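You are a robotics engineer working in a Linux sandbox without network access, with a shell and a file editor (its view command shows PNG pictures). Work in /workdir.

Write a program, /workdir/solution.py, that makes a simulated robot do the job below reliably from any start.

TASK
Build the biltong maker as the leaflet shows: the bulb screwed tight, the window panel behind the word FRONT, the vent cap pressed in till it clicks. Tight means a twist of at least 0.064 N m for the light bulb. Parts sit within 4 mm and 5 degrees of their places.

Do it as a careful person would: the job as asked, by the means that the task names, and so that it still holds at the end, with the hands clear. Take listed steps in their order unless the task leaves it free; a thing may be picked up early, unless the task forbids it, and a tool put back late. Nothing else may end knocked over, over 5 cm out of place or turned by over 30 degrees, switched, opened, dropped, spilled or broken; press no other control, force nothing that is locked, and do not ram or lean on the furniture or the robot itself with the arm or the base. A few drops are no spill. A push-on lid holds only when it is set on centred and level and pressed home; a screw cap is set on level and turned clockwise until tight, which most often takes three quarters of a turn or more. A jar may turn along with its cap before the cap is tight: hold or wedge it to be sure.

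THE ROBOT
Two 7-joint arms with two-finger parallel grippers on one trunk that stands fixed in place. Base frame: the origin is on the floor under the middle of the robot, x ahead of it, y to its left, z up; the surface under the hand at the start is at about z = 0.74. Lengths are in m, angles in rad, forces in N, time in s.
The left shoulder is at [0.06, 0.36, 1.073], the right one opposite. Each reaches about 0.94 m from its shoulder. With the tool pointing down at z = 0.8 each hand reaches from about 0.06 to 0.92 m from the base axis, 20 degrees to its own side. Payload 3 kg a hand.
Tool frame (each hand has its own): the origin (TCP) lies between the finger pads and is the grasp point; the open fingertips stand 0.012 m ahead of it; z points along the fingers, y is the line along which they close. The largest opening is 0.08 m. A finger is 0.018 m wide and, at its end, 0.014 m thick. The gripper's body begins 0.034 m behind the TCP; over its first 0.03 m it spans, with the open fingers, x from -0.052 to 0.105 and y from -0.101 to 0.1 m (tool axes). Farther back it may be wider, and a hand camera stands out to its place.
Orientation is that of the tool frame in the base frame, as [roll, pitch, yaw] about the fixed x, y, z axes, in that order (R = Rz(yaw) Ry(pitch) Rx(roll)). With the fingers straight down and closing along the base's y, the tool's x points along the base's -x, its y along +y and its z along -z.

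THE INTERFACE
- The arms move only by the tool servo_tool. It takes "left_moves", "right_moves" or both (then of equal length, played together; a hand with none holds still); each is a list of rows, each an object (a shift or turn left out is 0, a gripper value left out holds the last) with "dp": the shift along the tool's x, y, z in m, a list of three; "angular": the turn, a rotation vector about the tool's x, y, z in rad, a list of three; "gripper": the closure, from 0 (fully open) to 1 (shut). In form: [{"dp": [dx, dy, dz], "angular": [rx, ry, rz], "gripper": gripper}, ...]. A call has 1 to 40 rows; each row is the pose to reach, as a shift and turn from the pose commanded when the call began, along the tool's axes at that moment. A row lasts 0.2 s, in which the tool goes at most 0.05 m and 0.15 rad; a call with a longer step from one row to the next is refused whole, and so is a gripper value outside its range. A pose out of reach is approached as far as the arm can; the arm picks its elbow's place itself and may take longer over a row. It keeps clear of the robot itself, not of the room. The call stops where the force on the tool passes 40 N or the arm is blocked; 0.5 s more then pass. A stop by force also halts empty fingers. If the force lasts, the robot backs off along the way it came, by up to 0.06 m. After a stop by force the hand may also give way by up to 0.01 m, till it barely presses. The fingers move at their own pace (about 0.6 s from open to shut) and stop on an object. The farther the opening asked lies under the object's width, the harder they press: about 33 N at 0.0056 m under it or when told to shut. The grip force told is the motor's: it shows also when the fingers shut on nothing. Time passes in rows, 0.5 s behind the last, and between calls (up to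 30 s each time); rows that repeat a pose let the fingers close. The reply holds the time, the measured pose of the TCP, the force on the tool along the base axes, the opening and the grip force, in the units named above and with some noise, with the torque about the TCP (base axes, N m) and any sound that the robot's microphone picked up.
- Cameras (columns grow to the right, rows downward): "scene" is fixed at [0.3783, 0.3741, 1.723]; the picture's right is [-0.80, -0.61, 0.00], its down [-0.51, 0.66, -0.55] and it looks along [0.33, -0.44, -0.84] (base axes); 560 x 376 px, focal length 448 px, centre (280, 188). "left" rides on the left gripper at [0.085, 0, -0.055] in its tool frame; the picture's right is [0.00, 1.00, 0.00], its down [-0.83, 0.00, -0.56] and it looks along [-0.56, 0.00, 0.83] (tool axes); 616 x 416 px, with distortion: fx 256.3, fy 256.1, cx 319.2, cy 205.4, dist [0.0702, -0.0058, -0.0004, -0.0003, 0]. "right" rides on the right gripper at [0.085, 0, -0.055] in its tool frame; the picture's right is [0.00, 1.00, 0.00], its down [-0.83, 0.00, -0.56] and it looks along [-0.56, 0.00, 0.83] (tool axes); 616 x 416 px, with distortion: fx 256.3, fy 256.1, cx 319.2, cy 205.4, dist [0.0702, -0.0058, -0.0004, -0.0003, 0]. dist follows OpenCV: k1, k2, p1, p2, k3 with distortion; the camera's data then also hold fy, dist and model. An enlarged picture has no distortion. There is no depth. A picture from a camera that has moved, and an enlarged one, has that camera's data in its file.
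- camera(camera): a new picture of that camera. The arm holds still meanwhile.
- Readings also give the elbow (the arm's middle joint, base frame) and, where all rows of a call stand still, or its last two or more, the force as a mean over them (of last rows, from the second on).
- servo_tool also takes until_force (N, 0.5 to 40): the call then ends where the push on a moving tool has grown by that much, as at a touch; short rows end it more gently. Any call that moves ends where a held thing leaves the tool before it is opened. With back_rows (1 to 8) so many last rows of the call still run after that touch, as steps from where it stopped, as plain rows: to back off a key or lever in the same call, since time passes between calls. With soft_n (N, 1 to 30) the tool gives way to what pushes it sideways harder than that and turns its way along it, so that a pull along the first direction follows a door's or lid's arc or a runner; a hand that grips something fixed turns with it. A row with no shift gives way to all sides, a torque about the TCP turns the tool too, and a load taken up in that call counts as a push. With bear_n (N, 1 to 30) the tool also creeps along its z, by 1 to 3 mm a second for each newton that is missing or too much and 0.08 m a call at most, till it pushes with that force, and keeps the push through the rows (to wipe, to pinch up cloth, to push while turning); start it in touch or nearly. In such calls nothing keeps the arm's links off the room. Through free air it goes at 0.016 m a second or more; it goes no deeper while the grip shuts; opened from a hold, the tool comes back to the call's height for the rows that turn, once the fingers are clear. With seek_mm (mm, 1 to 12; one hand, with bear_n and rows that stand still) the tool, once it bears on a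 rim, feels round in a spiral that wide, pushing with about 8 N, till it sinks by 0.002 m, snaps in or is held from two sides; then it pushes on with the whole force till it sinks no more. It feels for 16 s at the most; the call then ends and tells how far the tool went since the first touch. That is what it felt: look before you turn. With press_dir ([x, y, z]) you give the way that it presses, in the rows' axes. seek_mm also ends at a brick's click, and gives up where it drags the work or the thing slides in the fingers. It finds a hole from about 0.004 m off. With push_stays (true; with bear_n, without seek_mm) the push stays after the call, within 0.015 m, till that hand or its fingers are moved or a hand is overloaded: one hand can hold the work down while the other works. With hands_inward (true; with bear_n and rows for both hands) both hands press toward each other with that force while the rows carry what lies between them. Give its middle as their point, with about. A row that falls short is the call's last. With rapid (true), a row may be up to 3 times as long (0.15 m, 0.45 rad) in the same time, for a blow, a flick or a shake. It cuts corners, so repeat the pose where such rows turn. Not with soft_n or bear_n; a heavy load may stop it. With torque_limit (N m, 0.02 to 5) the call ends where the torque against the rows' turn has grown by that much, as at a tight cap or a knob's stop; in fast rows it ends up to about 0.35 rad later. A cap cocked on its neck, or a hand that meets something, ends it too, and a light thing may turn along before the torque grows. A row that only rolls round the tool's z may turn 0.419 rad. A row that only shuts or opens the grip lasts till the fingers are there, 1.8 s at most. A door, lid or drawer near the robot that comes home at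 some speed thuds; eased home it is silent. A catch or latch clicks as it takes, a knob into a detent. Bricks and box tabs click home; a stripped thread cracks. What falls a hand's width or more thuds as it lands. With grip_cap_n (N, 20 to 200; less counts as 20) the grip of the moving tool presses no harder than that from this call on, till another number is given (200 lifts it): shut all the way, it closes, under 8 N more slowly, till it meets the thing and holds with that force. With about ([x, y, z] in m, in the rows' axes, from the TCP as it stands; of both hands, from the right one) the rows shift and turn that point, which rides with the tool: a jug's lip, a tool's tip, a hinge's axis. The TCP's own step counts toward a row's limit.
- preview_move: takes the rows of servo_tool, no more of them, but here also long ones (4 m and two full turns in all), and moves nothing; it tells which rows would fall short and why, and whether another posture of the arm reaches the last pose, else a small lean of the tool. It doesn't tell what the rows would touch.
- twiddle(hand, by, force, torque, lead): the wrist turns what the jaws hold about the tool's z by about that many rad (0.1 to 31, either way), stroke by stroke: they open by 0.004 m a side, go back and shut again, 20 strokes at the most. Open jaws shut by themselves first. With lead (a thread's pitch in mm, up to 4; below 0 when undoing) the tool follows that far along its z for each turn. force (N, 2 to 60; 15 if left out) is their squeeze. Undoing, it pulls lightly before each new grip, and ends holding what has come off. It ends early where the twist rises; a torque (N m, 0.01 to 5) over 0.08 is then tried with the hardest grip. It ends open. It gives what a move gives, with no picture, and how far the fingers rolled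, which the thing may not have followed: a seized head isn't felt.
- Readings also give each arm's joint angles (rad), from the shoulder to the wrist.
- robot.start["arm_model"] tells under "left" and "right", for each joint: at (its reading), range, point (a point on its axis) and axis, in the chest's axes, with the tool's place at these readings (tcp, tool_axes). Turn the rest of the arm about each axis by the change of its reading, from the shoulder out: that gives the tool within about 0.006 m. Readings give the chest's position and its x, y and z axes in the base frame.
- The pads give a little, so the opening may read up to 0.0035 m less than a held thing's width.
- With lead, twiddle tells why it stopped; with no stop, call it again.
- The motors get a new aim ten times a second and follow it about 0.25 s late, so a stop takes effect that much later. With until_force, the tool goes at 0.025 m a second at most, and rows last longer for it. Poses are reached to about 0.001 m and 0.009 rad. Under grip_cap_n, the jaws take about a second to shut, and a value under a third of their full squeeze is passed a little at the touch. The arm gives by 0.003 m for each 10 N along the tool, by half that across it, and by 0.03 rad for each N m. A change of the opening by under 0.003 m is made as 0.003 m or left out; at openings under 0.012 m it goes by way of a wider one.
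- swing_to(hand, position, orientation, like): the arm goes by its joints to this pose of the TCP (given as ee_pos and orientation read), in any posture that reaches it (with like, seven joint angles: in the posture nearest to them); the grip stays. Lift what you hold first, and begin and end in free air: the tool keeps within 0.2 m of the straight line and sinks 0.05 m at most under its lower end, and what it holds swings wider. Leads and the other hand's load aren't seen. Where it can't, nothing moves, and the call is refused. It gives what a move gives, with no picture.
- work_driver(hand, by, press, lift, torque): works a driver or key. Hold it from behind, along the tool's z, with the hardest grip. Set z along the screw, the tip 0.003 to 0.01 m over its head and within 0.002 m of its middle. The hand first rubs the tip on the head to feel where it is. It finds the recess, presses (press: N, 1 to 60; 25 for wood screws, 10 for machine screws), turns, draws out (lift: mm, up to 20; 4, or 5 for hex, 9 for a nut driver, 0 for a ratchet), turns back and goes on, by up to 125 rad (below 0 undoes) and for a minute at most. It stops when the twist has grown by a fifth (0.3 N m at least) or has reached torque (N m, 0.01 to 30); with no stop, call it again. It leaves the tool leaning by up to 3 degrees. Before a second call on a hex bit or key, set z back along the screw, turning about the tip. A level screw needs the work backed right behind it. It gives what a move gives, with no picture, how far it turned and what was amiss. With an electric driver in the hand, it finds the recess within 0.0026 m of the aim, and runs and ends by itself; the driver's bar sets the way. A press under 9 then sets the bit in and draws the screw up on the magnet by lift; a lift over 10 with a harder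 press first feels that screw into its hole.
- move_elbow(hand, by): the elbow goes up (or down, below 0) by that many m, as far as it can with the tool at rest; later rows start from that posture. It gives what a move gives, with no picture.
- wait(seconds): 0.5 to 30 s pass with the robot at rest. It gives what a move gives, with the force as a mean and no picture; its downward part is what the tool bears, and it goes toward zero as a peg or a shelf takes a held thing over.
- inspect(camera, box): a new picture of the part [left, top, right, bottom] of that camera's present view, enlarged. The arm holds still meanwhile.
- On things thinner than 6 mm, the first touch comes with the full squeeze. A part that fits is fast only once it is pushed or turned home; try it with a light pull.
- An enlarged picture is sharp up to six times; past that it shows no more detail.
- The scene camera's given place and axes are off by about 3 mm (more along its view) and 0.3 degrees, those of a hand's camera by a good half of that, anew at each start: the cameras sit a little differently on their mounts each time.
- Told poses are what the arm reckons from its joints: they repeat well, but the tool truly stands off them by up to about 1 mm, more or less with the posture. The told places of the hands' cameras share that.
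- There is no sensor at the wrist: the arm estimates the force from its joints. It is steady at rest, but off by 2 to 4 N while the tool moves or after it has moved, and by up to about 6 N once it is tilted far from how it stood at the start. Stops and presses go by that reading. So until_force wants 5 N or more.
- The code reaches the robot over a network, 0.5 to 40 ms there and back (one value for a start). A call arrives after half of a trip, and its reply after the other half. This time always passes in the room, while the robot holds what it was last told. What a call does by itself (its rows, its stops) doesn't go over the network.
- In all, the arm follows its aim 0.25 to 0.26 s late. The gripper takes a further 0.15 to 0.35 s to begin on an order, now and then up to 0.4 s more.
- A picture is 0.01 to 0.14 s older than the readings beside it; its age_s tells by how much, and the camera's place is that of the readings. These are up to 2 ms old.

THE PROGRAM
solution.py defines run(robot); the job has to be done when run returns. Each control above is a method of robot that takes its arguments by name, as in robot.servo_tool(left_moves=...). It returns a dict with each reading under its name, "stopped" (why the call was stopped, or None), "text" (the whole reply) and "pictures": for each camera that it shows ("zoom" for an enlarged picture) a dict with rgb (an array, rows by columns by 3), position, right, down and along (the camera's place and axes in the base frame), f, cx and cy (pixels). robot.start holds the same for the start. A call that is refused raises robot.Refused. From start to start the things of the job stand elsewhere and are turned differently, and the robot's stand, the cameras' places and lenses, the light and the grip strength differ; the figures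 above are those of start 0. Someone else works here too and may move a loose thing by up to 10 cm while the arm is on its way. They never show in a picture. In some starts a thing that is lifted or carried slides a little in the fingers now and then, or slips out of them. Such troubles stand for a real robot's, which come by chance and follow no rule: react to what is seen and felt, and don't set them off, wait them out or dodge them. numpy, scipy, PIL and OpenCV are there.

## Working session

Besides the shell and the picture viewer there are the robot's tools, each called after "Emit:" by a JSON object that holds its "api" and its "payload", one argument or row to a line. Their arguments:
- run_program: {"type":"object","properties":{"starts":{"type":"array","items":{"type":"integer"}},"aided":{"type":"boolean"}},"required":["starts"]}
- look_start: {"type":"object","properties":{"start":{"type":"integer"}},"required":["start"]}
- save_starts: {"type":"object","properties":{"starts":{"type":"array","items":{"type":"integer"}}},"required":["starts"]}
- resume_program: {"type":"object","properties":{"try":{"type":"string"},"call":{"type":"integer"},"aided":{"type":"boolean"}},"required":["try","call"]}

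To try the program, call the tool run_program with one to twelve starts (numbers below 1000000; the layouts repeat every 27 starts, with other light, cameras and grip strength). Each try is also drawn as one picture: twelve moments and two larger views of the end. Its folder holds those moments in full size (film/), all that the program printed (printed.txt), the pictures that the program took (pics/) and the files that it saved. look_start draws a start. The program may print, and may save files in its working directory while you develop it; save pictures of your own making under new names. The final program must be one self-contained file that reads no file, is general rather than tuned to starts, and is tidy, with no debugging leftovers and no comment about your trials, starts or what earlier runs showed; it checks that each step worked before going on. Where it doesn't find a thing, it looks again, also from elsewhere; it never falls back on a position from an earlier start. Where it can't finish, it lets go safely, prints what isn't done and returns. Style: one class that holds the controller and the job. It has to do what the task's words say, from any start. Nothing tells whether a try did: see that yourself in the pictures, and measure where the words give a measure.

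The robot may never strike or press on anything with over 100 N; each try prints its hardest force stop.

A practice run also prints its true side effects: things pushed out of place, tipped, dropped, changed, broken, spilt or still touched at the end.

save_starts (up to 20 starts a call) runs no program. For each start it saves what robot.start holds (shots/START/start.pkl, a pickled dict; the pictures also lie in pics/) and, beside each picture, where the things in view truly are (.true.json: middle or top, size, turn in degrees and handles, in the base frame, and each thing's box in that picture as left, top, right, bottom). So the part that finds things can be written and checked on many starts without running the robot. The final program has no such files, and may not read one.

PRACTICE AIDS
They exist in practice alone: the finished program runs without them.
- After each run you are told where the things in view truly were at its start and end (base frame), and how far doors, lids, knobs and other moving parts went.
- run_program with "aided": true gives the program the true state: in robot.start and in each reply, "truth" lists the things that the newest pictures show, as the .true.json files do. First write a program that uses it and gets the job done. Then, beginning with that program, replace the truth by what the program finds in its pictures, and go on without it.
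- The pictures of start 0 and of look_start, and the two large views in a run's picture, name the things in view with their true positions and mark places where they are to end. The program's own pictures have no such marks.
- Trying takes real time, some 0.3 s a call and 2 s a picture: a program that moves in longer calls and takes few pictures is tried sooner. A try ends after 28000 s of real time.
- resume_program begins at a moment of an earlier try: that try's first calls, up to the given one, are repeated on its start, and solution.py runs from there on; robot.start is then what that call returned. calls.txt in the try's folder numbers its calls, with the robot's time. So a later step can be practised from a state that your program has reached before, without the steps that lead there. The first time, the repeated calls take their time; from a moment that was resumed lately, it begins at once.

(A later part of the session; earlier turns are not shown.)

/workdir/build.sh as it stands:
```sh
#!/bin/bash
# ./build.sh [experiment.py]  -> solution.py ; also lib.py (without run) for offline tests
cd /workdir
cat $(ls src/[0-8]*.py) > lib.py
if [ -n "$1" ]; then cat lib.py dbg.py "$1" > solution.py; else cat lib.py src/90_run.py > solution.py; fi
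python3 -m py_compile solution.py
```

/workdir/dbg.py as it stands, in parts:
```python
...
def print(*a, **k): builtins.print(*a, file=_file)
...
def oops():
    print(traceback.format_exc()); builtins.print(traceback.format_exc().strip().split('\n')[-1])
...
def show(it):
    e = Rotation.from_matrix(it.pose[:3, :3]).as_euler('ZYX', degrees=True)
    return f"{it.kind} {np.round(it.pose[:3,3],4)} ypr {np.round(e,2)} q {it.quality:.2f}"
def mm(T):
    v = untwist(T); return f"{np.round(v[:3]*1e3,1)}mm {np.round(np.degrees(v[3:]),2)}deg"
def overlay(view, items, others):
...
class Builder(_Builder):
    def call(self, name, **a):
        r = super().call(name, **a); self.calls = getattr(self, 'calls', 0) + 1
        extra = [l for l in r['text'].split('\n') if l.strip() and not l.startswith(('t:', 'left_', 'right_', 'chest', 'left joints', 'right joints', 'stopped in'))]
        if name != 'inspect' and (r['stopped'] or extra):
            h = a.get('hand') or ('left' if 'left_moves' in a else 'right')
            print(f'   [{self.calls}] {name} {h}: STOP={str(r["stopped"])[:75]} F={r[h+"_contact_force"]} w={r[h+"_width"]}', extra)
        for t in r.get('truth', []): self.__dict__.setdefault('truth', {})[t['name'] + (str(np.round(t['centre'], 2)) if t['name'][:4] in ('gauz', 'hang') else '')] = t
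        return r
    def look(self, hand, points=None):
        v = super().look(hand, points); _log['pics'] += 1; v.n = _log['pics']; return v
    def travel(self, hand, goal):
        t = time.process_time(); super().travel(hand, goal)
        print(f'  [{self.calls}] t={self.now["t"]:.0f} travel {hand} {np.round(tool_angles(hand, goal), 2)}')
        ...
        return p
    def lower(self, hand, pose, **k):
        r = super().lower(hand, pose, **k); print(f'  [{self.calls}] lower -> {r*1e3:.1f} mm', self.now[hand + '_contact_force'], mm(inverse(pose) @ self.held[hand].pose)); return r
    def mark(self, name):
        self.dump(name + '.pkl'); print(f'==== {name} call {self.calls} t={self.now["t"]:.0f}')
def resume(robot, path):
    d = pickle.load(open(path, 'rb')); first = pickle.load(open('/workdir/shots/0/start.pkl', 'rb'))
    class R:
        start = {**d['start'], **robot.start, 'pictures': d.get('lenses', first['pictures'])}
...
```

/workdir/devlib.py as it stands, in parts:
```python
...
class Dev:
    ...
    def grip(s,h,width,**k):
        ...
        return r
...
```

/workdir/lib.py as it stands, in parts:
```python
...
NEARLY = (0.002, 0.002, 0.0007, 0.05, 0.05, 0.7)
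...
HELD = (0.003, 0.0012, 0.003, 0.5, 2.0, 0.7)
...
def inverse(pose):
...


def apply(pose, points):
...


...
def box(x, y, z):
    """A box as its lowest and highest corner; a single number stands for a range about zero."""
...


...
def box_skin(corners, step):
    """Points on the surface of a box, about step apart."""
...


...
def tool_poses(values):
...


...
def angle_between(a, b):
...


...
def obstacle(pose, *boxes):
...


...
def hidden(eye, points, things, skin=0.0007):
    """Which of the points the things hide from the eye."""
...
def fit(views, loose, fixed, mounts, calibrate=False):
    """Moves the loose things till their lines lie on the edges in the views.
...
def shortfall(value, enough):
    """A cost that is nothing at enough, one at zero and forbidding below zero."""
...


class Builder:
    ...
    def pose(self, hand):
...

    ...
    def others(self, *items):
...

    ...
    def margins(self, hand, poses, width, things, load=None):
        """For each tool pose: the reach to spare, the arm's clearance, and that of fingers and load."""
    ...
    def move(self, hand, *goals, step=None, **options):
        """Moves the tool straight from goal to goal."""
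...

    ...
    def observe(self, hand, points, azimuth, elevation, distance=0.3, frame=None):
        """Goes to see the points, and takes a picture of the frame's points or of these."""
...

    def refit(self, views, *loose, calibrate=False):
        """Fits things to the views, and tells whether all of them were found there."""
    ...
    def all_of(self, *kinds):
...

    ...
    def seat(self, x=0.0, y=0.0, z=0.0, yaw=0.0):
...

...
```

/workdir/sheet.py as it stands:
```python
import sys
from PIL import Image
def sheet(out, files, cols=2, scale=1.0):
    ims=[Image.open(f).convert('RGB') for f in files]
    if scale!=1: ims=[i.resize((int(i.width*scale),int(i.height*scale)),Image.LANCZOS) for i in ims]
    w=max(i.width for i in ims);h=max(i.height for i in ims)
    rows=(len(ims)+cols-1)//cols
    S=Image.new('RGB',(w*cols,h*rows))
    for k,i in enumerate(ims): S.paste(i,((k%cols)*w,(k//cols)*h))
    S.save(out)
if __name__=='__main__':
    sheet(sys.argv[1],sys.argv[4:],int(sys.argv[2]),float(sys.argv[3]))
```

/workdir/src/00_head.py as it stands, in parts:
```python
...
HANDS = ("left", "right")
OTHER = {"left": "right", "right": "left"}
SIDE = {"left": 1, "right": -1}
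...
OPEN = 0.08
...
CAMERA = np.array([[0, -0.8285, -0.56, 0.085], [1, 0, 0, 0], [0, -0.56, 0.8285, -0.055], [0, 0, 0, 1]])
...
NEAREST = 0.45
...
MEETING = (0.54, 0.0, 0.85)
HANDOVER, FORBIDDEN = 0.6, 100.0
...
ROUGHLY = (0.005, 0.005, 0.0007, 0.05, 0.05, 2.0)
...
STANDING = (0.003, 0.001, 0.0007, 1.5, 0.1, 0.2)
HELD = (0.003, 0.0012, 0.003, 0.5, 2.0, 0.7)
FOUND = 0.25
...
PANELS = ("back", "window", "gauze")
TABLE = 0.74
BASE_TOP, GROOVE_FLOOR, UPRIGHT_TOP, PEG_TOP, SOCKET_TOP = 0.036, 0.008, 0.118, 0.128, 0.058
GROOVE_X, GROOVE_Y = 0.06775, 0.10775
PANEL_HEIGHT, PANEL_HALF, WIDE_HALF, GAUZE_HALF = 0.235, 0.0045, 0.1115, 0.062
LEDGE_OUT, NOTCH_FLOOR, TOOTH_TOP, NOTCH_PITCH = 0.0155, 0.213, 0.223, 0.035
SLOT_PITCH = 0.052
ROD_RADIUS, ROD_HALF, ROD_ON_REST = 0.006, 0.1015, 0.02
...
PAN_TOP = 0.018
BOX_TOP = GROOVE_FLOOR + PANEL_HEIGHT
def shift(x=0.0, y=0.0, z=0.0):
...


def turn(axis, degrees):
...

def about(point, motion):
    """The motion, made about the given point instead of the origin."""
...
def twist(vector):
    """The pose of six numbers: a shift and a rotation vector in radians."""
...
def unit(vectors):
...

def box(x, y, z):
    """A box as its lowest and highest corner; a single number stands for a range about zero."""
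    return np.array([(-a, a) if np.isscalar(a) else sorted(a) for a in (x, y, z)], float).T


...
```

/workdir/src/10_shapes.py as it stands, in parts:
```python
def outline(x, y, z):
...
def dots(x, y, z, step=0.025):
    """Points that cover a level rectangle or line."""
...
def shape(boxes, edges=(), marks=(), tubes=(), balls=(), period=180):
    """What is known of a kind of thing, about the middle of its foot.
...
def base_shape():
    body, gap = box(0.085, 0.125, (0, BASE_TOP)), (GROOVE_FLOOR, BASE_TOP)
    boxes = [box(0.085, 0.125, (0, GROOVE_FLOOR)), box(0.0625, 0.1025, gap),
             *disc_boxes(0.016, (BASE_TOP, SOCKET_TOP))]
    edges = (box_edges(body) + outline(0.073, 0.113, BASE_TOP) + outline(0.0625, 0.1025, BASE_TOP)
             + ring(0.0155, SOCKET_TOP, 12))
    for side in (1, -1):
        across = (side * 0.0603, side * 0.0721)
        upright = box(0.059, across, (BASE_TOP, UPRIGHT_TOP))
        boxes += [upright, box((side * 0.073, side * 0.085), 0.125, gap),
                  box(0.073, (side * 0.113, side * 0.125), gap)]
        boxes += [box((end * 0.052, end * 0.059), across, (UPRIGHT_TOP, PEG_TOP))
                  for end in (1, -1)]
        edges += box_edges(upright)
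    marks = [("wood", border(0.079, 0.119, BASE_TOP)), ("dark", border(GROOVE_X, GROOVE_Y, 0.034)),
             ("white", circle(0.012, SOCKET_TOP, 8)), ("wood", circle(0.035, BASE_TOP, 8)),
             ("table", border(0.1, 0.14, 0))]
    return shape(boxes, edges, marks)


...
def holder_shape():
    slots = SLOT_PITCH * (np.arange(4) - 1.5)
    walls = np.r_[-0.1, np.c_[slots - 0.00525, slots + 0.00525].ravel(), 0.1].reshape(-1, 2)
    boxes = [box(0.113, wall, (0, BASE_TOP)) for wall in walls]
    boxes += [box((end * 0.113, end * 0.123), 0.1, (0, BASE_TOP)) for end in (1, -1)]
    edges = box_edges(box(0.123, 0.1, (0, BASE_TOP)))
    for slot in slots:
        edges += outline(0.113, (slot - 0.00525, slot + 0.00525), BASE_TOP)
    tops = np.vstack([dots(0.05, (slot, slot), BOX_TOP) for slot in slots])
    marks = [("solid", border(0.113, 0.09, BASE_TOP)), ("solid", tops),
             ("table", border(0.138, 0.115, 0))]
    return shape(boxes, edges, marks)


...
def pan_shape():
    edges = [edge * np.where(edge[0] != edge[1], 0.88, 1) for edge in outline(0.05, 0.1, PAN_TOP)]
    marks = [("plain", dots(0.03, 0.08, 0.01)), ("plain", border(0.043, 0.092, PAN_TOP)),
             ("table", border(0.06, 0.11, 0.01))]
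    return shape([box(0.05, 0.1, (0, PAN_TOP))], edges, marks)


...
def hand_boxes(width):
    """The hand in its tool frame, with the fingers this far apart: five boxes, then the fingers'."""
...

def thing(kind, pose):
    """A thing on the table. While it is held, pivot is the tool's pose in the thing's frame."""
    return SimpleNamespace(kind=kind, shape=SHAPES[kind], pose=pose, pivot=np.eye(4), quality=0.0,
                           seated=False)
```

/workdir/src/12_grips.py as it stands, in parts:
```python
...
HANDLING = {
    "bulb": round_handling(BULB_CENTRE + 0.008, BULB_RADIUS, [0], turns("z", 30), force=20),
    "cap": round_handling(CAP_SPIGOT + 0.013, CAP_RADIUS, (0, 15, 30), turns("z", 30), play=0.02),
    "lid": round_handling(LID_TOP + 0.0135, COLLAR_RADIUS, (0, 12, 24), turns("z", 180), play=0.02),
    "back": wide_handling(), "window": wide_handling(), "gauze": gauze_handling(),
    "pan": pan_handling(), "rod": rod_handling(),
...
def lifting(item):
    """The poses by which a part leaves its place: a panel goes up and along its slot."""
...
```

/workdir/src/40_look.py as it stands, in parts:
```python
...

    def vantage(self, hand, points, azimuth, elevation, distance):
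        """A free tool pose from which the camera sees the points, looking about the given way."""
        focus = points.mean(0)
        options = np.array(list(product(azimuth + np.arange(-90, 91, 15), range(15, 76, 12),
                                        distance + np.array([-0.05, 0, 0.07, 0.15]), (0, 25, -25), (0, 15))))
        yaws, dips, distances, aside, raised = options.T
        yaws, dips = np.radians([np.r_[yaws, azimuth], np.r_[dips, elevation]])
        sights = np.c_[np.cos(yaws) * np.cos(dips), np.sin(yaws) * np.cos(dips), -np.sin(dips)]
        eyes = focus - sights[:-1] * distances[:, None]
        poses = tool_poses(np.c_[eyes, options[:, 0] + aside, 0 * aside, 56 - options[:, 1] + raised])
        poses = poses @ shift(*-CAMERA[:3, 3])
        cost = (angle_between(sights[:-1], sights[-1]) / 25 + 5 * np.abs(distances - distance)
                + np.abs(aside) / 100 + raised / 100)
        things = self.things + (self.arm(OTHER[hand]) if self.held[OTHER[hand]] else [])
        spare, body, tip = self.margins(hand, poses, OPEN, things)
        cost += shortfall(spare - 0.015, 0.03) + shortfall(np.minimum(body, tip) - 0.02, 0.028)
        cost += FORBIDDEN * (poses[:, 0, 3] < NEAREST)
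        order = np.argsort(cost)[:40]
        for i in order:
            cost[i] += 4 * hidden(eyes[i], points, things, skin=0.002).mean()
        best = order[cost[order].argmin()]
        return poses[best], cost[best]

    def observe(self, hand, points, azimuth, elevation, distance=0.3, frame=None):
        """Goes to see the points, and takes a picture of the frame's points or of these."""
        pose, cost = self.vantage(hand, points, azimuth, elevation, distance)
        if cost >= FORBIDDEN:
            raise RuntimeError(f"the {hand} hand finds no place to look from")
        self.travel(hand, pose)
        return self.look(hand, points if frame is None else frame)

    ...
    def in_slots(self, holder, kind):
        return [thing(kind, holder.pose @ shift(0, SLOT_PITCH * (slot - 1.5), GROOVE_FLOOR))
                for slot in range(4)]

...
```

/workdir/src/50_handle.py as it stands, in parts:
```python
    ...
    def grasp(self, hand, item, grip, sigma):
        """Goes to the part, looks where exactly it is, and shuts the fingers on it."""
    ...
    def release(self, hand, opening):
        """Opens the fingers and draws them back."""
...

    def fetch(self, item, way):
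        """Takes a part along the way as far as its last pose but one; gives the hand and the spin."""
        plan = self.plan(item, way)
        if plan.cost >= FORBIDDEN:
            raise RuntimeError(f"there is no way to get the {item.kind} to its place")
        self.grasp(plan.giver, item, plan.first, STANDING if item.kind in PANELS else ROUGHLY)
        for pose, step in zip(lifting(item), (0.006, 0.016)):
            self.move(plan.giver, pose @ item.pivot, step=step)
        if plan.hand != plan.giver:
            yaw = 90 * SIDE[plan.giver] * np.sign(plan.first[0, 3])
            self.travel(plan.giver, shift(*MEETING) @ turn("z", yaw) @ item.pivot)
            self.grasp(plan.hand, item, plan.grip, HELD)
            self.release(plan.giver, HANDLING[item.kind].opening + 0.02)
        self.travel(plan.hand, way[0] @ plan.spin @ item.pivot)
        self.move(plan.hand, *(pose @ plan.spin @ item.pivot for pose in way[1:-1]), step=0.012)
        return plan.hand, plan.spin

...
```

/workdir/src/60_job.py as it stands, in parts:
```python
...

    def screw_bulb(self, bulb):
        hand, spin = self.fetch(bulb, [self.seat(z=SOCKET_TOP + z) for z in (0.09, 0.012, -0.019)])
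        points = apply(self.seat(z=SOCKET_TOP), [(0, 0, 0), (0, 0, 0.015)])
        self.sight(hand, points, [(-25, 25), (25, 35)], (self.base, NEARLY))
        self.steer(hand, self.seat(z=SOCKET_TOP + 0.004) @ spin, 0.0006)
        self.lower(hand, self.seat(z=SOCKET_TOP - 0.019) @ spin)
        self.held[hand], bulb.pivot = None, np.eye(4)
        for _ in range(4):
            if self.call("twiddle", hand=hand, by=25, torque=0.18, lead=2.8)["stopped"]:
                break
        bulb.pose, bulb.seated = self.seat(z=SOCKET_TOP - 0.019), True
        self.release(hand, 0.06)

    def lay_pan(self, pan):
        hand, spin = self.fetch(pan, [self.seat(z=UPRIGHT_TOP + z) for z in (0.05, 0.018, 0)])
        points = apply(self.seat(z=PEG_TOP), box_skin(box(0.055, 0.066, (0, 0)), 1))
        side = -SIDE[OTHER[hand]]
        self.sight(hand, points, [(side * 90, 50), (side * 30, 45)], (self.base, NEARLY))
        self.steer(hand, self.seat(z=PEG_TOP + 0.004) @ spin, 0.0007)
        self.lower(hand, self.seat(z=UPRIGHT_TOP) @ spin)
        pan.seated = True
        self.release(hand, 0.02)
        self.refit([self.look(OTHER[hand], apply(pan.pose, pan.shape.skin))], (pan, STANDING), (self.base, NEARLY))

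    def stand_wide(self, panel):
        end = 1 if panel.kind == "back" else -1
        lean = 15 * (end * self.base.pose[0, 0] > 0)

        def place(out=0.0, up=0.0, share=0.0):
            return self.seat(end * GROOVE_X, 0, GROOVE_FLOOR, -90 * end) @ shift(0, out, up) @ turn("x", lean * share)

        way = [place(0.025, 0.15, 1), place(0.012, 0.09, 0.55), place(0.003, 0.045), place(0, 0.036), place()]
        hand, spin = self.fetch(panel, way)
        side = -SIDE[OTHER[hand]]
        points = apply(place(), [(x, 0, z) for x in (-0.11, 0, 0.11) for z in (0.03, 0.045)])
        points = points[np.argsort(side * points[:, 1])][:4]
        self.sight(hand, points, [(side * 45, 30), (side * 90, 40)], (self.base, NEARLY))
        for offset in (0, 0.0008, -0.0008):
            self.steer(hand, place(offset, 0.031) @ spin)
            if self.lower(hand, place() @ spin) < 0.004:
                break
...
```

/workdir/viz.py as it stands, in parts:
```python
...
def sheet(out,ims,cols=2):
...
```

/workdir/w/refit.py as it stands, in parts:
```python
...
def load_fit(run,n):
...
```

View /workdir/w/a.png

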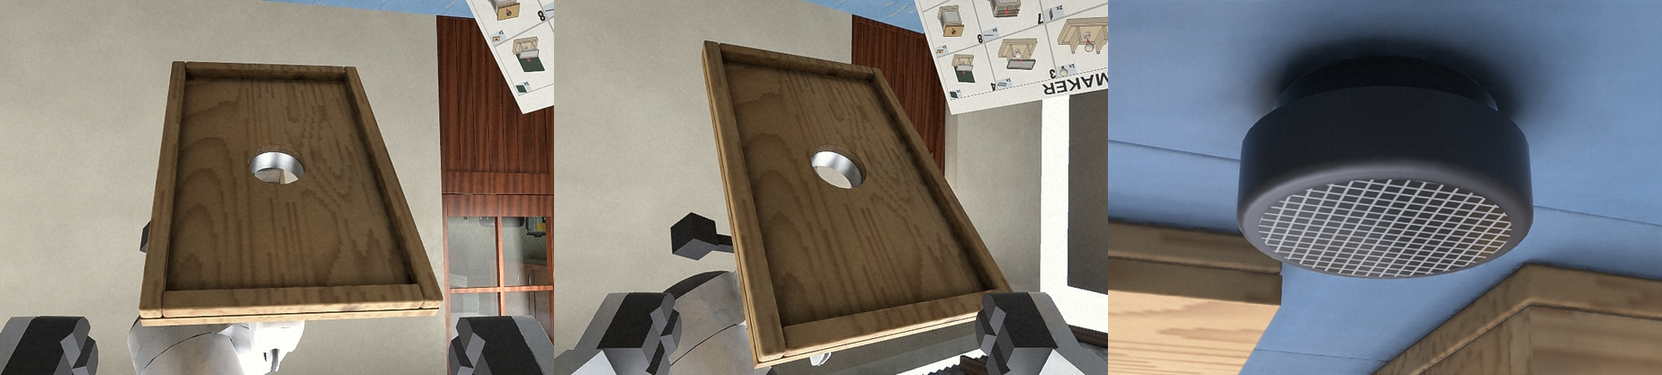

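```bash
cd /workdir && cat > e9.py <<'E'
def run(robot):
    b=resume(robot,'/workdir/runs/016_start27/pan.pkl')
    pan=b.all_of('pan')[0]; pan.pose=b.seat(z=0.122)
    try:
        pts=apply(b.seat(z=0.125),box_skin(box(0.06,(-0.1,-0.06),0.01),1))
        V=[b.observe('right',pts,90,15,0.2),b.observe('right',pts,0,15,0.2),b.observe('right',pts,90,75,0.2)]
        b.refit(V,(pan,(0.003,0.003,0.003,3,3,1)),(b.base,NEARLY))
        print(b.truth['drip pan'])
    except Exception: oops()
E
./build.sh e9.py
```

```text
(no output)
```

Emit:
{"api": "resume_program", "payload": {
  "try": "016_start27",
  "call": 69,
  "aided": true
}}

```text
start 27: the program ran to its end; ended at 241 s after 6 calls; force stops 0; side effects: none; picture: runs/017_start27/film.png
truly, at the start (base frame, m): back panel middle [0.799, 0.269, 0.866], turned -7.0 degrees; window panel middle [0.787, 0.166, 0.866], turned -7.0 degrees; gauze panel middle [0.794, 0.223, 0.865], turned -7.0 degrees; gauze panel middle [0.782, 0.12, 0.865], turned -7.0 degrees; drip pan middle [0.536, -0.468, 0.749], turned -83.0 degrees; hanging rod middle [0.489, -0.103, 0.76], turned -97.0 degrees; hanging rod middle [0.523, -0.107, 0.76], turned -97.0 degrees; hanging rod middle [0.558, -0.112, 0.76], turned -97.0 degrees; vented lid middle [0.708, -0.428, 0.758], turned -87.0 degrees; light bulb middle [0.594, 0.094, 0.78], turned -79.0 degrees; vent cap middle [0.551, -0.305, 0.752], turned -87.0 degrees; bulb stand middle [0.594, 0.094, 0.752], turned -79.0 degrees; panel holder middle [0.79, 0.188, 0.758], turned -97.0 degrees; grooved base middle [0.695, -0.12, 0.804], turned -90.0 degrees; rod rest middle [0.523, -0.107, 0.75], turned -97.0 degrees
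truly, at the end (base frame, m): back panel middle [0.799, 0.269, 0.866], turned -7.0 degrees; window panel middle [0.787, 0.166, 0.866], turned -7.0 degrees; gauze panel middle [0.794, 0.223, 0.865], turned -7.0 degrees; gauze panel middle [0.782, 0.12, 0.865], turned -7.0 degrees; drip pan middle [0.694, -0.118, 0.872], turned -90.0 degrees; hanging rod middle [0.489, -0.103, 0.76], turned -97.0 degrees; hanging rod middle [0.523, -0.107, 0.76], turned -97.0 degrees; hanging rod middle [0.558, -0.112, 0.76], turned -97.0 degrees; vented lid middle [0.708, -0.428, 0.758], turned -87.0 degrees; light bulb middle [0.695, -0.12, 0.815], turned -71.0 degrees; vent cap middle [0.551, -0.305, 0.752], turned -87.0 degrees; bulb stand middle [0.594, 0.094, 0.752], turned -79.0 degrees; grooved base middle [0.695, -0.12, 0.804], turned -90.0 degrees; rod rest middle [0.523, -0.107, 0.75], turned -97.0 degrees; panel holder middle [0.79, 0.188, 0.758], turned -97.0 degrees; leaflet middle [0.981, -0.335, 0.873], turned -96.0 degrees
```

```bash
cd /workdir && R=$(ls -d runs/* | tail -1); cat $R/log.txt | cut -c1-220; python3 sheet.py w/a.png 3 1 $(ls $R/pics/*zoom.png | tail -3)
```

```text
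  [70] t=233 travel right [ 0.7  -0.29  0.93 90.    0.   41.  ]
  [72] t=236 travel right [ 0.62 -0.22  0.95 15.    0.   29.  ]
  [74] t=241 travel right [  0.7   -0.21   1.05  90.     0.   -19.  ]
  [75] fit1 pan [ 0.693  -0.1178  0.8637] ypr [-0.4   4.06 -0.29] q 0.47 moved [-2.3  3.3  1.3]mm [-0.26  4.07 -0.56]deg
  [75] fit1 base [ 0.6939 -0.1203  0.7405] ypr [ 0.32 -0.01 -0.01] q 0.55 moved [-1.5  0.9  0.1]mm [-0.   -0.    0.15]deg
{'name': 'drip pan', 'centre': [0.694, -0.118, 0.872], 'size': [0.2, 0.1, 0.018], 'yaw': -90.0, 'tilt': 6, 'foot_top_z': [0.858, 0.886]}
```

View /workdir/w/a.png

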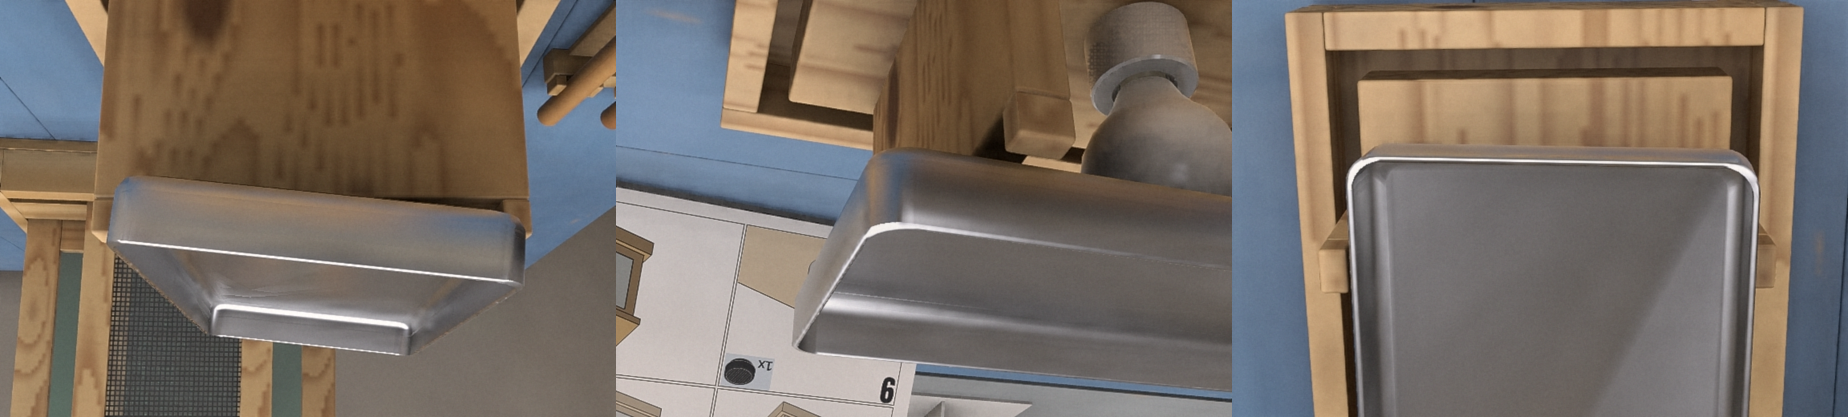

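```bash
cd /workdir && cat > w/t6.py <<'E'
from refit import *
V,loose,fixed,mounts=load_fit('/workdir/runs/016_start27',5)
P=[i.pose.copy() for i,_ in loose]
it=loose[0][0]
ims=[overlay(v,[it],fixed+[loose[1][0]]) for v in V[1:]]
viz.sheet('/workdir/w/a.png',[cv2.resize(i[:260,100:500],None,fx=2.2,fy=2.2,interpolation=cv2.INTER_CUBIC) for i in ims],2)
for s in (HELD,(0.0012,0.001,0.0012,0.5,0.7,0.5)):
    for (i,_),p in zip(loose,P): i.pose=p.copy()
    fit(V,[(it,s),loose[1]],fixed,dict(mounts)); print(show(it),mm(inverse(P[0])@it.pose),np.round(it.spread*1e3,2))
E
cd w; python3 t6.py
```

```text
back [ 0.7628 -0.1211  0.7778] ypr [-89.84   0.33   0.08] q 0.55 [-1.4 -0.2 -6.7]mm [0.05 0.52 0.13]deg [1.28 0.45 0.64 2.05 5.61 2.43]
back [ 0.7625 -0.1217  0.7842] ypr [-89.86  -0.06  -0.03] q 0.49 [-0.8 -0.5 -0.2]mm [-0.06  0.13  0.11]deg [0.78 0.44 0.58 2.06 3.7  2.4 ]
```

View /workdir/w/a.png

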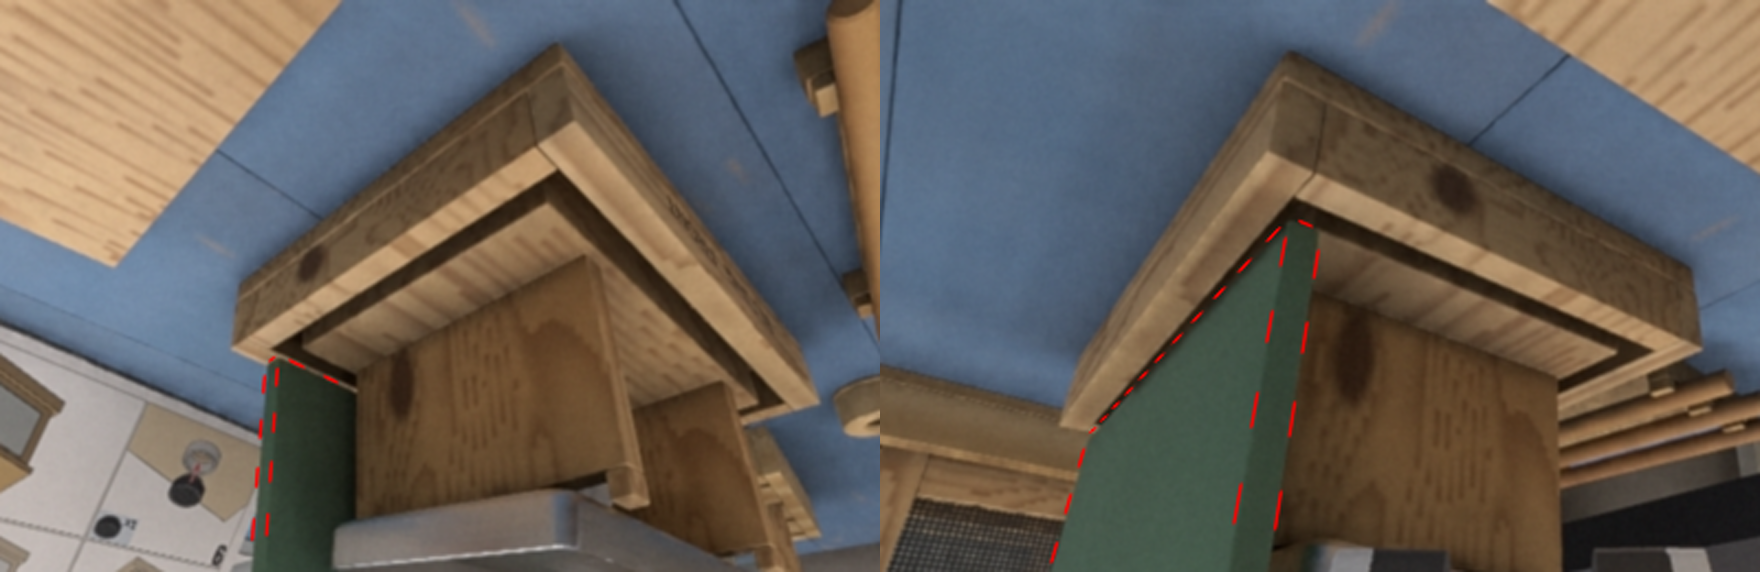

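```bash
cd /workdir && python3 - <<'E'
import re
def sub(p,*pairs):
    s=open(p).read()
    for a,b in pairs:
        assert a in s,(p,a)
        s=s.replace(a,b)
    open(p,'w').write(s)
open('/workdir/ed.py','w').write('''def sub(p,*pairs):
    p='/workdir/'+p;s=open(p).read()
    for a,b in pairs:
        assert a in s,(p,a)
        s=s.replace(a,b)
    open(p,'w').write(s)
def cut(p,a,b,new):
    "replace from the start of a up to the start of b (None: the end)"
    p='/workdir/'+p;s=open(p).read();i=s.index(a);j=len(s) if b is None else s.index(b,i+1)
    open(p,'w').write(s[:i]+new+s[j:])
''')
from ed import *
sub('src/00_head.py',
 ("BASE_TOP, GROOVE_FLOOR, UPRIGHT_TOP, PEG_TOP, SOCKET_TOP = 0.036, 0.008, 0.118, 0.128, 0.058","BASE_TOP, GROOVE_FLOOR, UPRIGHT_TOP, PEG_TOP, SOCKET_TOP = 0.036, 0.012, 0.118, 0.128, 0.058"),
 ("SLOT_PITCH = 0.052","SLOT_PITCH, SLOT_FLOOR = 0.052, 0.008"),
 ("HELD = (0.003, 0.0012, 0.003, 0.5, 2.0, 0.7)","HELD = (0.0013, 0.001, 0.0013, 0.6, 0.8, 0.6)\nSLID = (0.006, 0.0015, 0.006, 1.5, 4.0, 1.5)\nSET_DOWN = (0.002, 0.002, 0.003, 2.0, 2.0, 0.7)"))
sub('src/10_shapes.py',
 ("dots(0.05, (slot, slot), BOX_TOP)","dots(0.05, (slot, slot), SLOT_FLOOR + PANEL_HEIGHT)"),
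 ("(end * 0.052, end * 0.059), across","(end * 0.051, end * 0.059), across"),
 ('''    edges = [edge * np.where(edge[0] != edge[1], 0.88, 1) for edge in outline(0.05, 0.1, PAN_TOP)]
''','''    edges = [edge * np.where(edge[0] != edge[1], 0.88, 1)
             for edge in outline(0.0495, 0.0995, PAN_TOP) + outline(0.0493, 0.0993, 0.001)]
'''))
sub('src/40_look.py',("SLOT_PITCH * (slot - 1.5), GROOVE_FLOOR","SLOT_PITCH * (slot - 1.5), SLOT_FLOOR"))
cut('src/40_look.py','    def vantage','    def observe','''    def vantage(self, hand, points, azimuth, elevation, distance):
        """A free tool pose from which the camera sees the points, looking about the given way."""
        options = product(np.arange(-90, 91, 15), range(-9, 76, 12), (-0.05, 0, 0.07, 0.15),
                          (0, 25, -25), (0, 15))
        around, dips, farther, aside, raised = np.array(list(options)).T
        sights = sight_line(azimuth + around, dips)
        eyes = (points.min(0) + points.max(0)) / 2 - sights * (distance + farther[:, None])
        poses = tool_poses(np.c_[eyes, azimuth + around + aside, 0 * aside, 56 - dips + raised])
        poses = poses @ shift(*-CAMERA[:3, 3])
        cost = (angle_between(sights, sight_line(azimuth, elevation)) / 25 + 5 * np.abs(farther)
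                + np.abs(aside) / 100 + raised / 100)
        load = self.held[OTHER[hand]]
        arm = self.arm(OTHER[hand]) if load else []
        spare, body, tip = self.margins(hand, poses, OPEN, self.things + arm)
        cost += shortfall(spare - 0.015, 0.03) + shortfall(np.minimum(body, tip) - 0.02, 0.028)
        cost += FORBIDDEN * (poses[:, 0, 3] < NEAREST)
        order = np.argsort(cost)[:60]
        for i in order:
            local = apply(inverse(poses[i] @ CAMERA), points)
            outside = (np.abs(local[:, :2]) > local[:, 2:] * (1.1, 0.75)).any(1)
            screens = [*self.others(load), *arm, obstacle(poses[i], *hand_boxes(OPEN))]
            cost[i] += 4 * (outside | hidden(eyes[i], points, screens, skin=0.002)).mean()
        best = order[cost[order].argmin()]
        return poses[best], cost[best]

''')
sub('src/00_head.py',('''def box(x, y, z):''','''def sight_line(azimuth, elevation):
    """The direction in which one looks down at something from this elevation."""
    yaw, dip = np.radians(azimuth), np.radians(elevation)
    return np.stack([np.cos(yaw) * np.cos(dip), np.sin(yaw) * np.cos(dip), -np.sin(dip)], -1)


def box(x, y, z):'''))
sub('src/10_shapes.py',('''def thing(kind, pose):''','''def skin_of(*items):
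    return np.vstack([apply(item.pose, item.shape.skin) for item in items])


def thing(kind, pose):'''))
s=open('/workdir/src/12_grips.py').read()
open('/workdir/src/12_grips.py','w').write(s+'''

def edge_first(seat, edge, tilt, depth, back, snug):
    """The poses that take a part into a seat of this depth, leading with the given point.

    Tilted, and set back from the wall, the part dips that point into the seat. It then goes snug
    up to the wall, which leaves all the play to its other end, and is levelled.
    """
    toward, up = unit(np.multiply(edge, (1, 1, 0))), np.array([0, 0, 1])
    dipped = about(edge, twist(np.r_[0, 0, 0, np.radians(tilt) * np.cross(up, toward)]))
    stops = [(-back, depth + 0.004), (-back, depth - 0.005), (snug, depth - 0.005)]
    poses = [seat @ shift(*(along * toward + height * up)) for along, height in stops]
    return [*(pose @ dipped for pose in poses), poses[-1]]
''')
cut('src/50_handle.py','    def fetch',None,'''    def fetch(self, item, entry, path):
        """Takes a part in by the poses of the entry, so that it can go on along the path."""
        plan = self.plan(item, entry + path)
        if plan.cost >= FORBIDDEN:
            raise RuntimeError(f"there is no way to get the {item.kind} to its place")
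        self.grasp(plan.giver, item, plan.first, STANDING if item.kind in PANELS else ROUGHLY)
        for pose, step in zip(lifting(item), (0.006, 0.016)):
            self.move(plan.giver, pose @ item.pivot, step=step)
        if plan.hand != plan.giver:
            yaw = 90 * SIDE[plan.giver] * np.sign(plan.first[0, 3])
            self.travel(plan.giver, shift(*MEETING) @ turn("z", yaw) @ item.pivot)
            self.grasp(plan.hand, item, plan.grip, SLID)
            self.release(plan.giver, HANDLING[item.kind].opening + 0.02)
        self.travel(plan.hand, entry[0] @ plan.spin @ item.pivot)
        self.move(plan.hand, *(pose @ plan.spin @ item.pivot for pose in entry), step=0.012)
        return plan.hand, plan.spin

    def sight(self, hand, anchors, directions):
        """Looks at the held part and at what it goes into, with both cameras, and fits them."""
        item, side = self.held[hand], SIDE[hand]
        parts = [item, *(anchor for anchor, _ in anchors)]
        distance = 0.2 + np.ptp(item.shape.skin[:, 2]) * 0.6
        views = [self.look(hand)]
        views += [self.observe(OTHER[hand], skin_of(item), side * azimuth, elevation, distance,
                               skin_of(*parts)) for azimuth, elevation in directions]
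        self.refit(views, (item, HELD), *anchors)
        slid = thing(item.kind, item.pose)
        slid.pivot = item.pivot
        fit(views, [(slid, SLID)], self.others(item), self.mounts)
        if slid.quality > item.quality + 0.08:
            item.pose, item.pivot = slid.pose, inverse(slid.pose) @ self.pose(hand)
            self.refit(views, (item, HELD), *anchors)
        if min(part.quality for part in parts) < FOUND:
            raise RuntimeError(f"the {item.kind} or its seat is not where it should be")

    def insert(self, hand, poses):
        """Takes the held part through the poses till it bears, and tells whether it is then down."""
        item = self.held[hand]
        goals = [pose @ item.pivot for pose in poses]
        self.move(hand, goals[0], step=0.008)
        self.move(hand, *goals[1:], shift(z=-0.003) @ goals[-1], step=0.004, until_force=6)
        return self.pose(hand)[2, 3] - goals[-1][2, 3] < 0.003

    def install(self, item, entry, path, anchors, directions, across):
        """Fetches a part and sets it into its seat; gives the hand, which still holds it.

        path gives the poses into the seat for a grip; the part is seen from the directions, as
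        azimuths toward the holding hand and elevations, at the entry's last pose. Where it doesn't
        go down, it is seen anew and tried a little to either side, across.
        """
        hand, spin = self.fetch(item, entry, path(np.eye(4)))
        for nudge in (0, 1, -1, 2, -2):
            self.sight(hand, anchors, directions)
            poses = path(spin @ item.pivot)
            aside = shift(*poses[-1][:3, :3] @ np.multiply(across, nudge))
            if self.insert(hand, [aside @ pose @ spin for pose in poses]):
                return hand
            rise = shift(z=poses[0][2, 3] - item.pose[2, 3])
            self.move(hand, rise @ self.pose(hand), entry[-1] @ spin @ item.pivot, step=0.006)
        raise RuntimeError(f"the {item.kind} doesn't go into its seat")

    def confirm(self, hand, item, *anchors):
        """Lets go of a part that is set down, and looks at how it has settled."""
        self.release(hand, HANDLING[item.kind].opening + 0.004)
        item.seated = True
        parts = [item, *(anchor for anchor, _ in anchors)]
        views = [self.look(eye, skin_of(*parts)) for eye in HANDS]
        self.refit(views, (item, SET_DOWN), *anchors)
''')
cut('src/60_job.py','    def screw_bulb',None,'''    def screw_bulb(self, bulb):
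        def path(_):
            return [self.seat(z=SOCKET_TOP + z) for z in (0.004, -0.01)]

        entry = [self.seat(z=SOCKET_TOP + z) for z in (0.09, 0.012)]
        hand = self.install(bulb, entry, path, [(self.base, NEARLY)], [(25, 25), (-25, 35)], (0.002, 0, 0))
        self.held[hand], bulb.pivot = None, np.eye(4)
        for _ in range(4):
            if self.call("twiddle", hand=hand, by=25, torque=0.18, lead=2.8)["stopped"]:
                break
        bulb.pose, bulb.seated = self.seat(z=SOCKET_TOP - 0.019), True
        self.release(hand, 0.06)

    def lay_pan(self, pan):
        def path(grip):
            seat, edge = self.seat(z=UPRIGHT_TOP), (0.05 * np.sign(grip[0, 3]), 0, 0)
            return [*edge_first(seat, edge, 7, PEG_TOP - UPRIGHT_TOP, 0.004, 0.0013), seat]

        anchors, entry = [(self.base, NEARLY)], [self.seat(z=PEG_TOP + 0.025)]
        hand = self.install(pan, entry, path, anchors, [(30, 25), (90, 35)], (0.0015, 0, 0))
        self.confirm(hand, pan, *anchors)

    def stand_wide(self, panel):
        end = 1 if panel.kind == "back" else -1
        lean = 15 * (end * self.base.pose[0, 0] > 0)

        def place(out=0.0, up=0.0, inward=0.0):
            return self.seat(end * GROOVE_X, 0, GROOVE_FLOOR, -90 * end) @ shift(0, out, up) @ turn("x", inward)

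        def path(grip):
            edge = (WIDE_HALF * np.sign(grip[0, 3]), 0, 0)
            return [*edge_first(place(), edge, 2, BASE_TOP - GROOVE_FLOOR, 0.003, 0.001),
                    place(0, 0.005), place(0.0016, 0.003, 0.5), place(0.0016, 0, 0.5)]

        entry = [place(0.025, 0.145, lean), place(0.012, 0.085, lean / 2), place(0.004, 0.042)]
        anchors = [(self.base, NEARLY)]
        hand = self.install(panel, entry, path, anchors, [(45, 25), (90, 30)], (0, 0.001, 0))
        self.move(hand, shift(*place()[:3, 1] * 0.002) @ self.pose(hand), step=0.002)
        self.confirm(hand, panel, *anchors)

    def stand_gauze(self, panel, end):
        def place(along=0.0, out=0.0, up=0.0):
            return self.seat(0, end * GROOVE_Y, GROOVE_FLOOR, 90 + 90 * end) @ shift(along, -out, up)

        def path(grip):
            lead, up = np.sign(grip[0, 3]), BASE_TOP - GROOVE_FLOOR + 0.005
            corner = (lead * GAUZE_HALF, PANEL_HALF, 0)
            stops = [(-0.003, 0.016, 6, 9), (-0.003, 0, 6, 9), (0.0015, 0, 6, 9), (0.0015, 0, 0, 9), (0, 0, 0, 0)]
            poses = [place(lead * along, out, up) @ about(corner, turn("z", lead * yaw) @ turn("x", lean))
                     for along, out, yaw, lean in stops]
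            return [*poses, *edge_first(place(), (lead * GAUZE_HALF, 0, 0), 0.3, up - 0.005, 0, 0)[1:2],
                    place(0, 0, 0.005), place(0, -0.0012, 0.003), place(0, -0.0012)]

        entry = [place(0, 0.045, 0.045) @ turn("x", 5)]
        anchors = [(self.base, NEARLY), *((wide, STANDING) for wide in self.all_of("back", "window"))]
        hand = self.install(panel, entry, path, anchors, [(-SIDE_OF * end * 30, 25), (0, 30)], (0, 0.001, 0))
        self.confirm(hand, panel, *anchors)
''')
sub('dbg.py',('''    def lower(self, hand, pose, **k):
        r = super().lower(hand, pose, **k); print(f'  [{self.calls}] lower -> {r*1e3:.1f} mm', self.now[hand + '_contact_force'], mm(inverse(pose) @ self.held[hand].pose)); return r
''','''    def insert(self, hand, poses):
        r = super().insert(hand, poses); print(f'  [{self.calls}] insert -> {r}', mm(inverse(poses[-1]) @ self.held[hand].pose)); return r
    def true(self, *names):
        for k, t in getattr(self, 'truth', {}).items():
            if any(n in k for n in names): print('    TRUE', t['name'], t['centre'], 'yaw', t['yaw'], 'tilt', t['tilt'])
'''),
("if t['name'][:4] in ('gauz', 'hang') else '')] = t","if 0 else '') + str(sum(u['name'] == t['name'] for u in r['truth'][:r['truth'].index(t)]))] = t"))
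E
cat > e8.py <<'E'
def run(robot):
    b=resume(robot,'/workdir/runs/014_start27/bulb.pkl')
    for t in b.things: t.seated=t.kind=='bulb'
    try:
        b.lay_pan(b.all_of('pan')[0]); b.true('pan','base'); b.mark('pan')
        b.stand_wide(b.all_of('back')[0]); b.true('back','base'); b.mark('back')
        b.stand_wide(b.all_of('window')[0]); b.true('back','window','base'); b.mark('window')
    except Exception: oops()
E
./build.sh e8.py
```

```text
(no output)
```

Emit:
{"api": "resume_program", "payload": {
  "try": "014_start27",
  "call": 49,
  "aided": true
}}

```text
start 27: the program ran to its end; ended at 336 s after 66 calls; force stops 0; side effects: none; picture: runs/018_start27/film.png
truly, at the start (base frame, m): back panel middle [0.799, 0.269, 0.866], turned -7.0 degrees; window panel middle [0.787, 0.166, 0.866], turned -7.0 degrees; gauze panel middle [0.794, 0.223, 0.865], turned -7.0 degrees; gauze panel middle [0.782, 0.12, 0.865], turned -7.0 degrees; drip pan middle [0.536, -0.468, 0.749], turned -83.0 degrees; hanging rod middle [0.489, -0.103, 0.76], turned -97.0 degrees; hanging rod middle [0.523, -0.107, 0.76], turned -97.0 degrees; hanging rod middle [0.558, -0.112, 0.76], turned -97.0 degrees; vented lid middle [0.708, -0.428, 0.758], turned -87.0 degrees; light bulb middle [0.594, 0.094, 0.78], turned -79.0 degrees; vent cap middle [0.551, -0.305, 0.752], turned -87.0 degrees; bulb stand middle [0.594, 0.094, 0.752], turned -79.0 degrees; panel holder middle [0.79, 0.188, 0.758], turned -97.0 degrees; grooved base middle [0.695, -0.12, 0.804], turned -90.0 degrees; rod rest middle [0.523, -0.107, 0.75], turned -97.0 degrees
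truly, at the end (base frame, m): back panel middle [0.762, -0.119, 0.869], turned -90.0 degrees; window panel middle [0.627, -0.12, 0.869], turned -90.0 degrees; gauze panel middle [0.794, 0.223, 0.865], turned -7.0 degrees; gauze panel middle [0.782, 0.12, 0.865], turned -7.0 degrees; drip pan middle [0.696, -0.119, 0.867], turned -90.0 degrees; hanging rod middle [0.489, -0.103, 0.76], turned -97.0 degrees; hanging rod middle [0.523, -0.107, 0.76], turned -97.0 degrees; hanging rod middle [0.558, -0.112, 0.76], turned -97.0 degrees; vented lid middle [0.708, -0.428, 0.758], turned -87.0 degrees; light bulb middle [0.694, -0.12, 0.815], turned -71.0 degrees; vent cap middle [0.551, -0.305, 0.752], turned -87.0 degrees; grooved base middle [0.694, -0.12, 0.804], turned -90.0 degrees; rod rest middle [0.523, -0.107, 0.75], turned -97.0 degrees; bulb stand middle [0.594, 0.094, 0.752], turned -79.0 degrees; leaflet middle [0.981, -0.335, 0.873], turned -96.0 degrees; panel holder middle [0.79, 0.188, 0.758], turned -97.0 degrees
```

```bash
cd /workdir && cat $(ls -d runs/* | tail -1)/log.txt | cut -c1-220
```

```text
PLAN pan cost 0.00 right [-50, 0, 16, 90, 0, 0] spin 0 cpu 0.1
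   route lack left 0.0089 [  0.48  -0.2    0.93 -14.9   -0.21  56.09] -> [ 0.52  0.33  1.22  0.    0.   -0.  ]
  [51] t=196 travel right [ 0.49 -0.48  0.83 96.73 -0.    0.  ]
  [52] fit1 pan [ 0.5358 -0.4687  0.7397] ypr [6.74 0.   0.  ] q 0.72 moved [-1.4  1.6 -0.6]mm [0.   0.   0.02]deg
  [58] t=214 travel right [ 0.65 -0.12  0.91 90.11 -0.03  0.01]
  [61] t=220 travel left [  0.54  -0.02   0.99 -70.     0.    41.  ]
  [63] t=223 travel left [  0.7    0.03   1.02 -90.     0.    29.  ]
  [64] fit2 pan [ 0.6941 -0.1194  0.8919] ypr [-0.17  0.41  0.41] q 0.47 moved [-1.3  1.1 -1.3]mm [0.64 0.5  0.01]deg
  [64] fit2 base [ 0.6948 -0.12    0.7402] ypr [ 0.28 -0.02 -0.  ] q 0.42 moved [-0.5  0.1  0.2]mm [-0.01  0.01  0.18]deg
  [64] fit3 pan [ 0.6938 -0.1189  0.8918] ypr [-0.15  0.4   0.55] q 0.50 moved [-0.   0.1  0.1]mm [0.03 0.01 0.08]deg
  [64] fit3 base [ 0.6946 -0.1198  0.7402] ypr [ 0.29 -0.01 -0.01] q 0.42 moved [-0.2  0.2  0.1]mm [-0.01  0.01  0.01]deg
  [66] insert -> True [ 0.7  0.5 -0.5]mm [ 0.67 -0.16  0.14]deg
  [70] fit4 pan [ 0.6947 -0.1194  0.8572] ypr [ 0.82 -0.17  0.77] q 0.53 moved [-0.5 -0.1 -0.5]mm [0.11 0.01 0.39]deg
  [70] fit4 base [ 0.6944 -0.1196  0.7406] ypr [ 0.35 -0.01 -0.01] q 0.48 moved [-0.2  0.2  0.3]mm [-0.   -0.    0.06]deg
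    TRUE back panel [0.799, 0.269, 0.866] yaw -7.0 tilt 2
    TRUE window panel [0.787, 0.166, 0.866] yaw -7.0 tilt 2
    TRUE gauze panel [0.794, 0.223, 0.865] yaw -7.0 tilt 2
    TRUE gauze panel [0.782, 0.12, 0.865] yaw -7.0 tilt 2
    TRUE drip pan [0.696, -0.119, 0.867] yaw -90.0 tilt 0
    TRUE grooved base [0.694, -0.12, 0.804] yaw -90.0 tilt 0
    TRUE panel holder [0.79, 0.188, 0.758] yaw -97.0 tilt 0
==== pan call 70 t=235
PLAN back cost 0.61 left [-95, 0, 219, 0, 0, 30] spin 0 cpu 0.3
  [71] t=239 travel left [ 0.67  0.29  1.03 -6.46 -1.64 29.96]
  [72] fit5 back [0.799  0.2652 0.7478] ypr [-6.51  0.05 -1.65] q 0.55 moved [ 1.4 -0.2  0.1]mm [-0.    0.   -0.05]deg
  [80] t=264 travel left [  0.73  -0.02   1.11 -89.65  15.01  30.01]
  [83] t=271 travel right [ 0.62 -0.26  1.06 45.    0.   29.  ]
  [85] t=274 travel right [ 0.77 -0.32  1.06 90.    0.   29.  ]
  [86] fit6 back [ 0.7646 -0.1174  0.7938] ypr [-89.87   0.43  -0.13] q 0.51 moved [-2.1 -0.5 -0.6]mm [-0.05  0.46 -0.01]deg
  [86] fit6 base [ 0.6942 -0.1203  0.7406] ypr [ 0.32 -0.   -0.  ] q 0.53 moved [-0.2 -0.7  0.1]mm [ 0.01  0.01 -0.03]deg
   [88] servo_tool left: STOP=stopped in row 28 (left hand): the force on the tool changed by as much as  F=[0.1, 0.2, -1.6] w=0.0089 []
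  [88] insert -> True [-0.1 -1.3 -0.7]mm [-0.03 -0.03 -0.12]deg
  [93] fit7 back [ 0.7608 -0.1193  0.7518] ypr [-89.73   0.09  -0.17] q 0.59 moved [-0.3 -1.8 -0.2]mm [-0.14  0.11  0.08]deg
  [93] fit7 base [ 0.6942 -0.1206  0.7408] ypr [ 0.16 -0.01  0.01] q 0.51 moved [-0.  -0.3  0.1]mm [ 0.01 -0.   -0.16]deg
    TRUE back panel [0.762, -0.119, 0.87] yaw -90.0 tilt 0
    TRUE grooved base [0.695, -0.12, 0.804] yaw -90.0 tilt 0
==== back call 93 t=287
PLAN window cost 0.05 left [-1, 0, 219, 0, 0, 0] spin 180 cpu 0.3
  [94] t=291 travel left [ 0.79  0.17  1.04 -6.64 -1.75 -0.05]
  [95] fit8 window [0.7863 0.1617 0.7478] ypr [-6.62  0.05 -1.52] q 0.41 moved [ 0.5 -0.  -0.1]mm [0.24 0.   0.02]deg
  [102] t=311 travel left [  0.6   -0.12   1.12 -89.84   0.01  -0.01]
  [105] t=320 travel right [ 0.51 -0.23  1.04 45.    0.   29.  ]
  [107] t=322 travel right [ 0.62 -0.32  1.06 90.    0.   29.  ]
  [108] fit9 window [ 0.6234 -0.1207  0.7941] ypr [-89.84   0.1    0.17] q 0.53 moved [ 0.2  0.1 -0.2]mm [ 0.08 -0.02  0.04]deg
  [108] fit9 base [ 0.694  -0.1206  0.7407] ypr [ 0.24 -0.01  0.01] q 0.54 moved [-0.2 -0.1 -0. ]mm [ 0.   -0.    0.09]deg
  [110] insert -> True [-0.6  1.9 -1. ]mm [ 0.25 -0.03 -0.08]deg
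  [115] fit10 window [ 0.6262 -0.1209  0.7515] ypr [-89.84  -0.05  -0.09] q 0.57 moved [ 0.3 -0.1  0.2]mm [-0.15  0.08 -0.01]deg
  [115] fit10 base [ 0.6939 -0.1205  0.7407] ypr [ 0.28 -0.    0.01] q 0.52 moved [-0.1  0.2 -0. ]mm [0.   0.   0.03]deg
    TRUE back panel [0.762, -0.119, 0.869] yaw -90.0 tilt 0
    TRUE window panel [0.627, -0.12, 0.869] yaw -90.0 tilt 0
    TRUE grooved base [0.694, -0.12, 0.804] yaw -90.0 tilt 0
==== window call 115 t=335
```

```bash
cd /workdir && python3 - <<'E'
from ed import *
sub('src/60_job.py',("[(-SIDE_OF * end * 30, 25), (0, 30)]","[(60, 50), (0, 25)]"))
sub('dbg.py',("if any(n in k for n in names)","if any(k.startswith(n) for n in names)"))
E
cat > e8.py <<'E'
def run(robot):
    b=resume(robot,'/workdir/runs/018_start27/window.pkl')
    try:
        g=b.all_of('gauze')
        b.stand_gauze(g[0],-1); b.true('back','window','gauze','groo'); b.mark('g1')
        b.stand_gauze(g[1],1); b.true('back','window','gauze','groo'); b.mark('g2')
    except Exception: oops()
E
./build.sh e8.py
```

```text
(no output)
```

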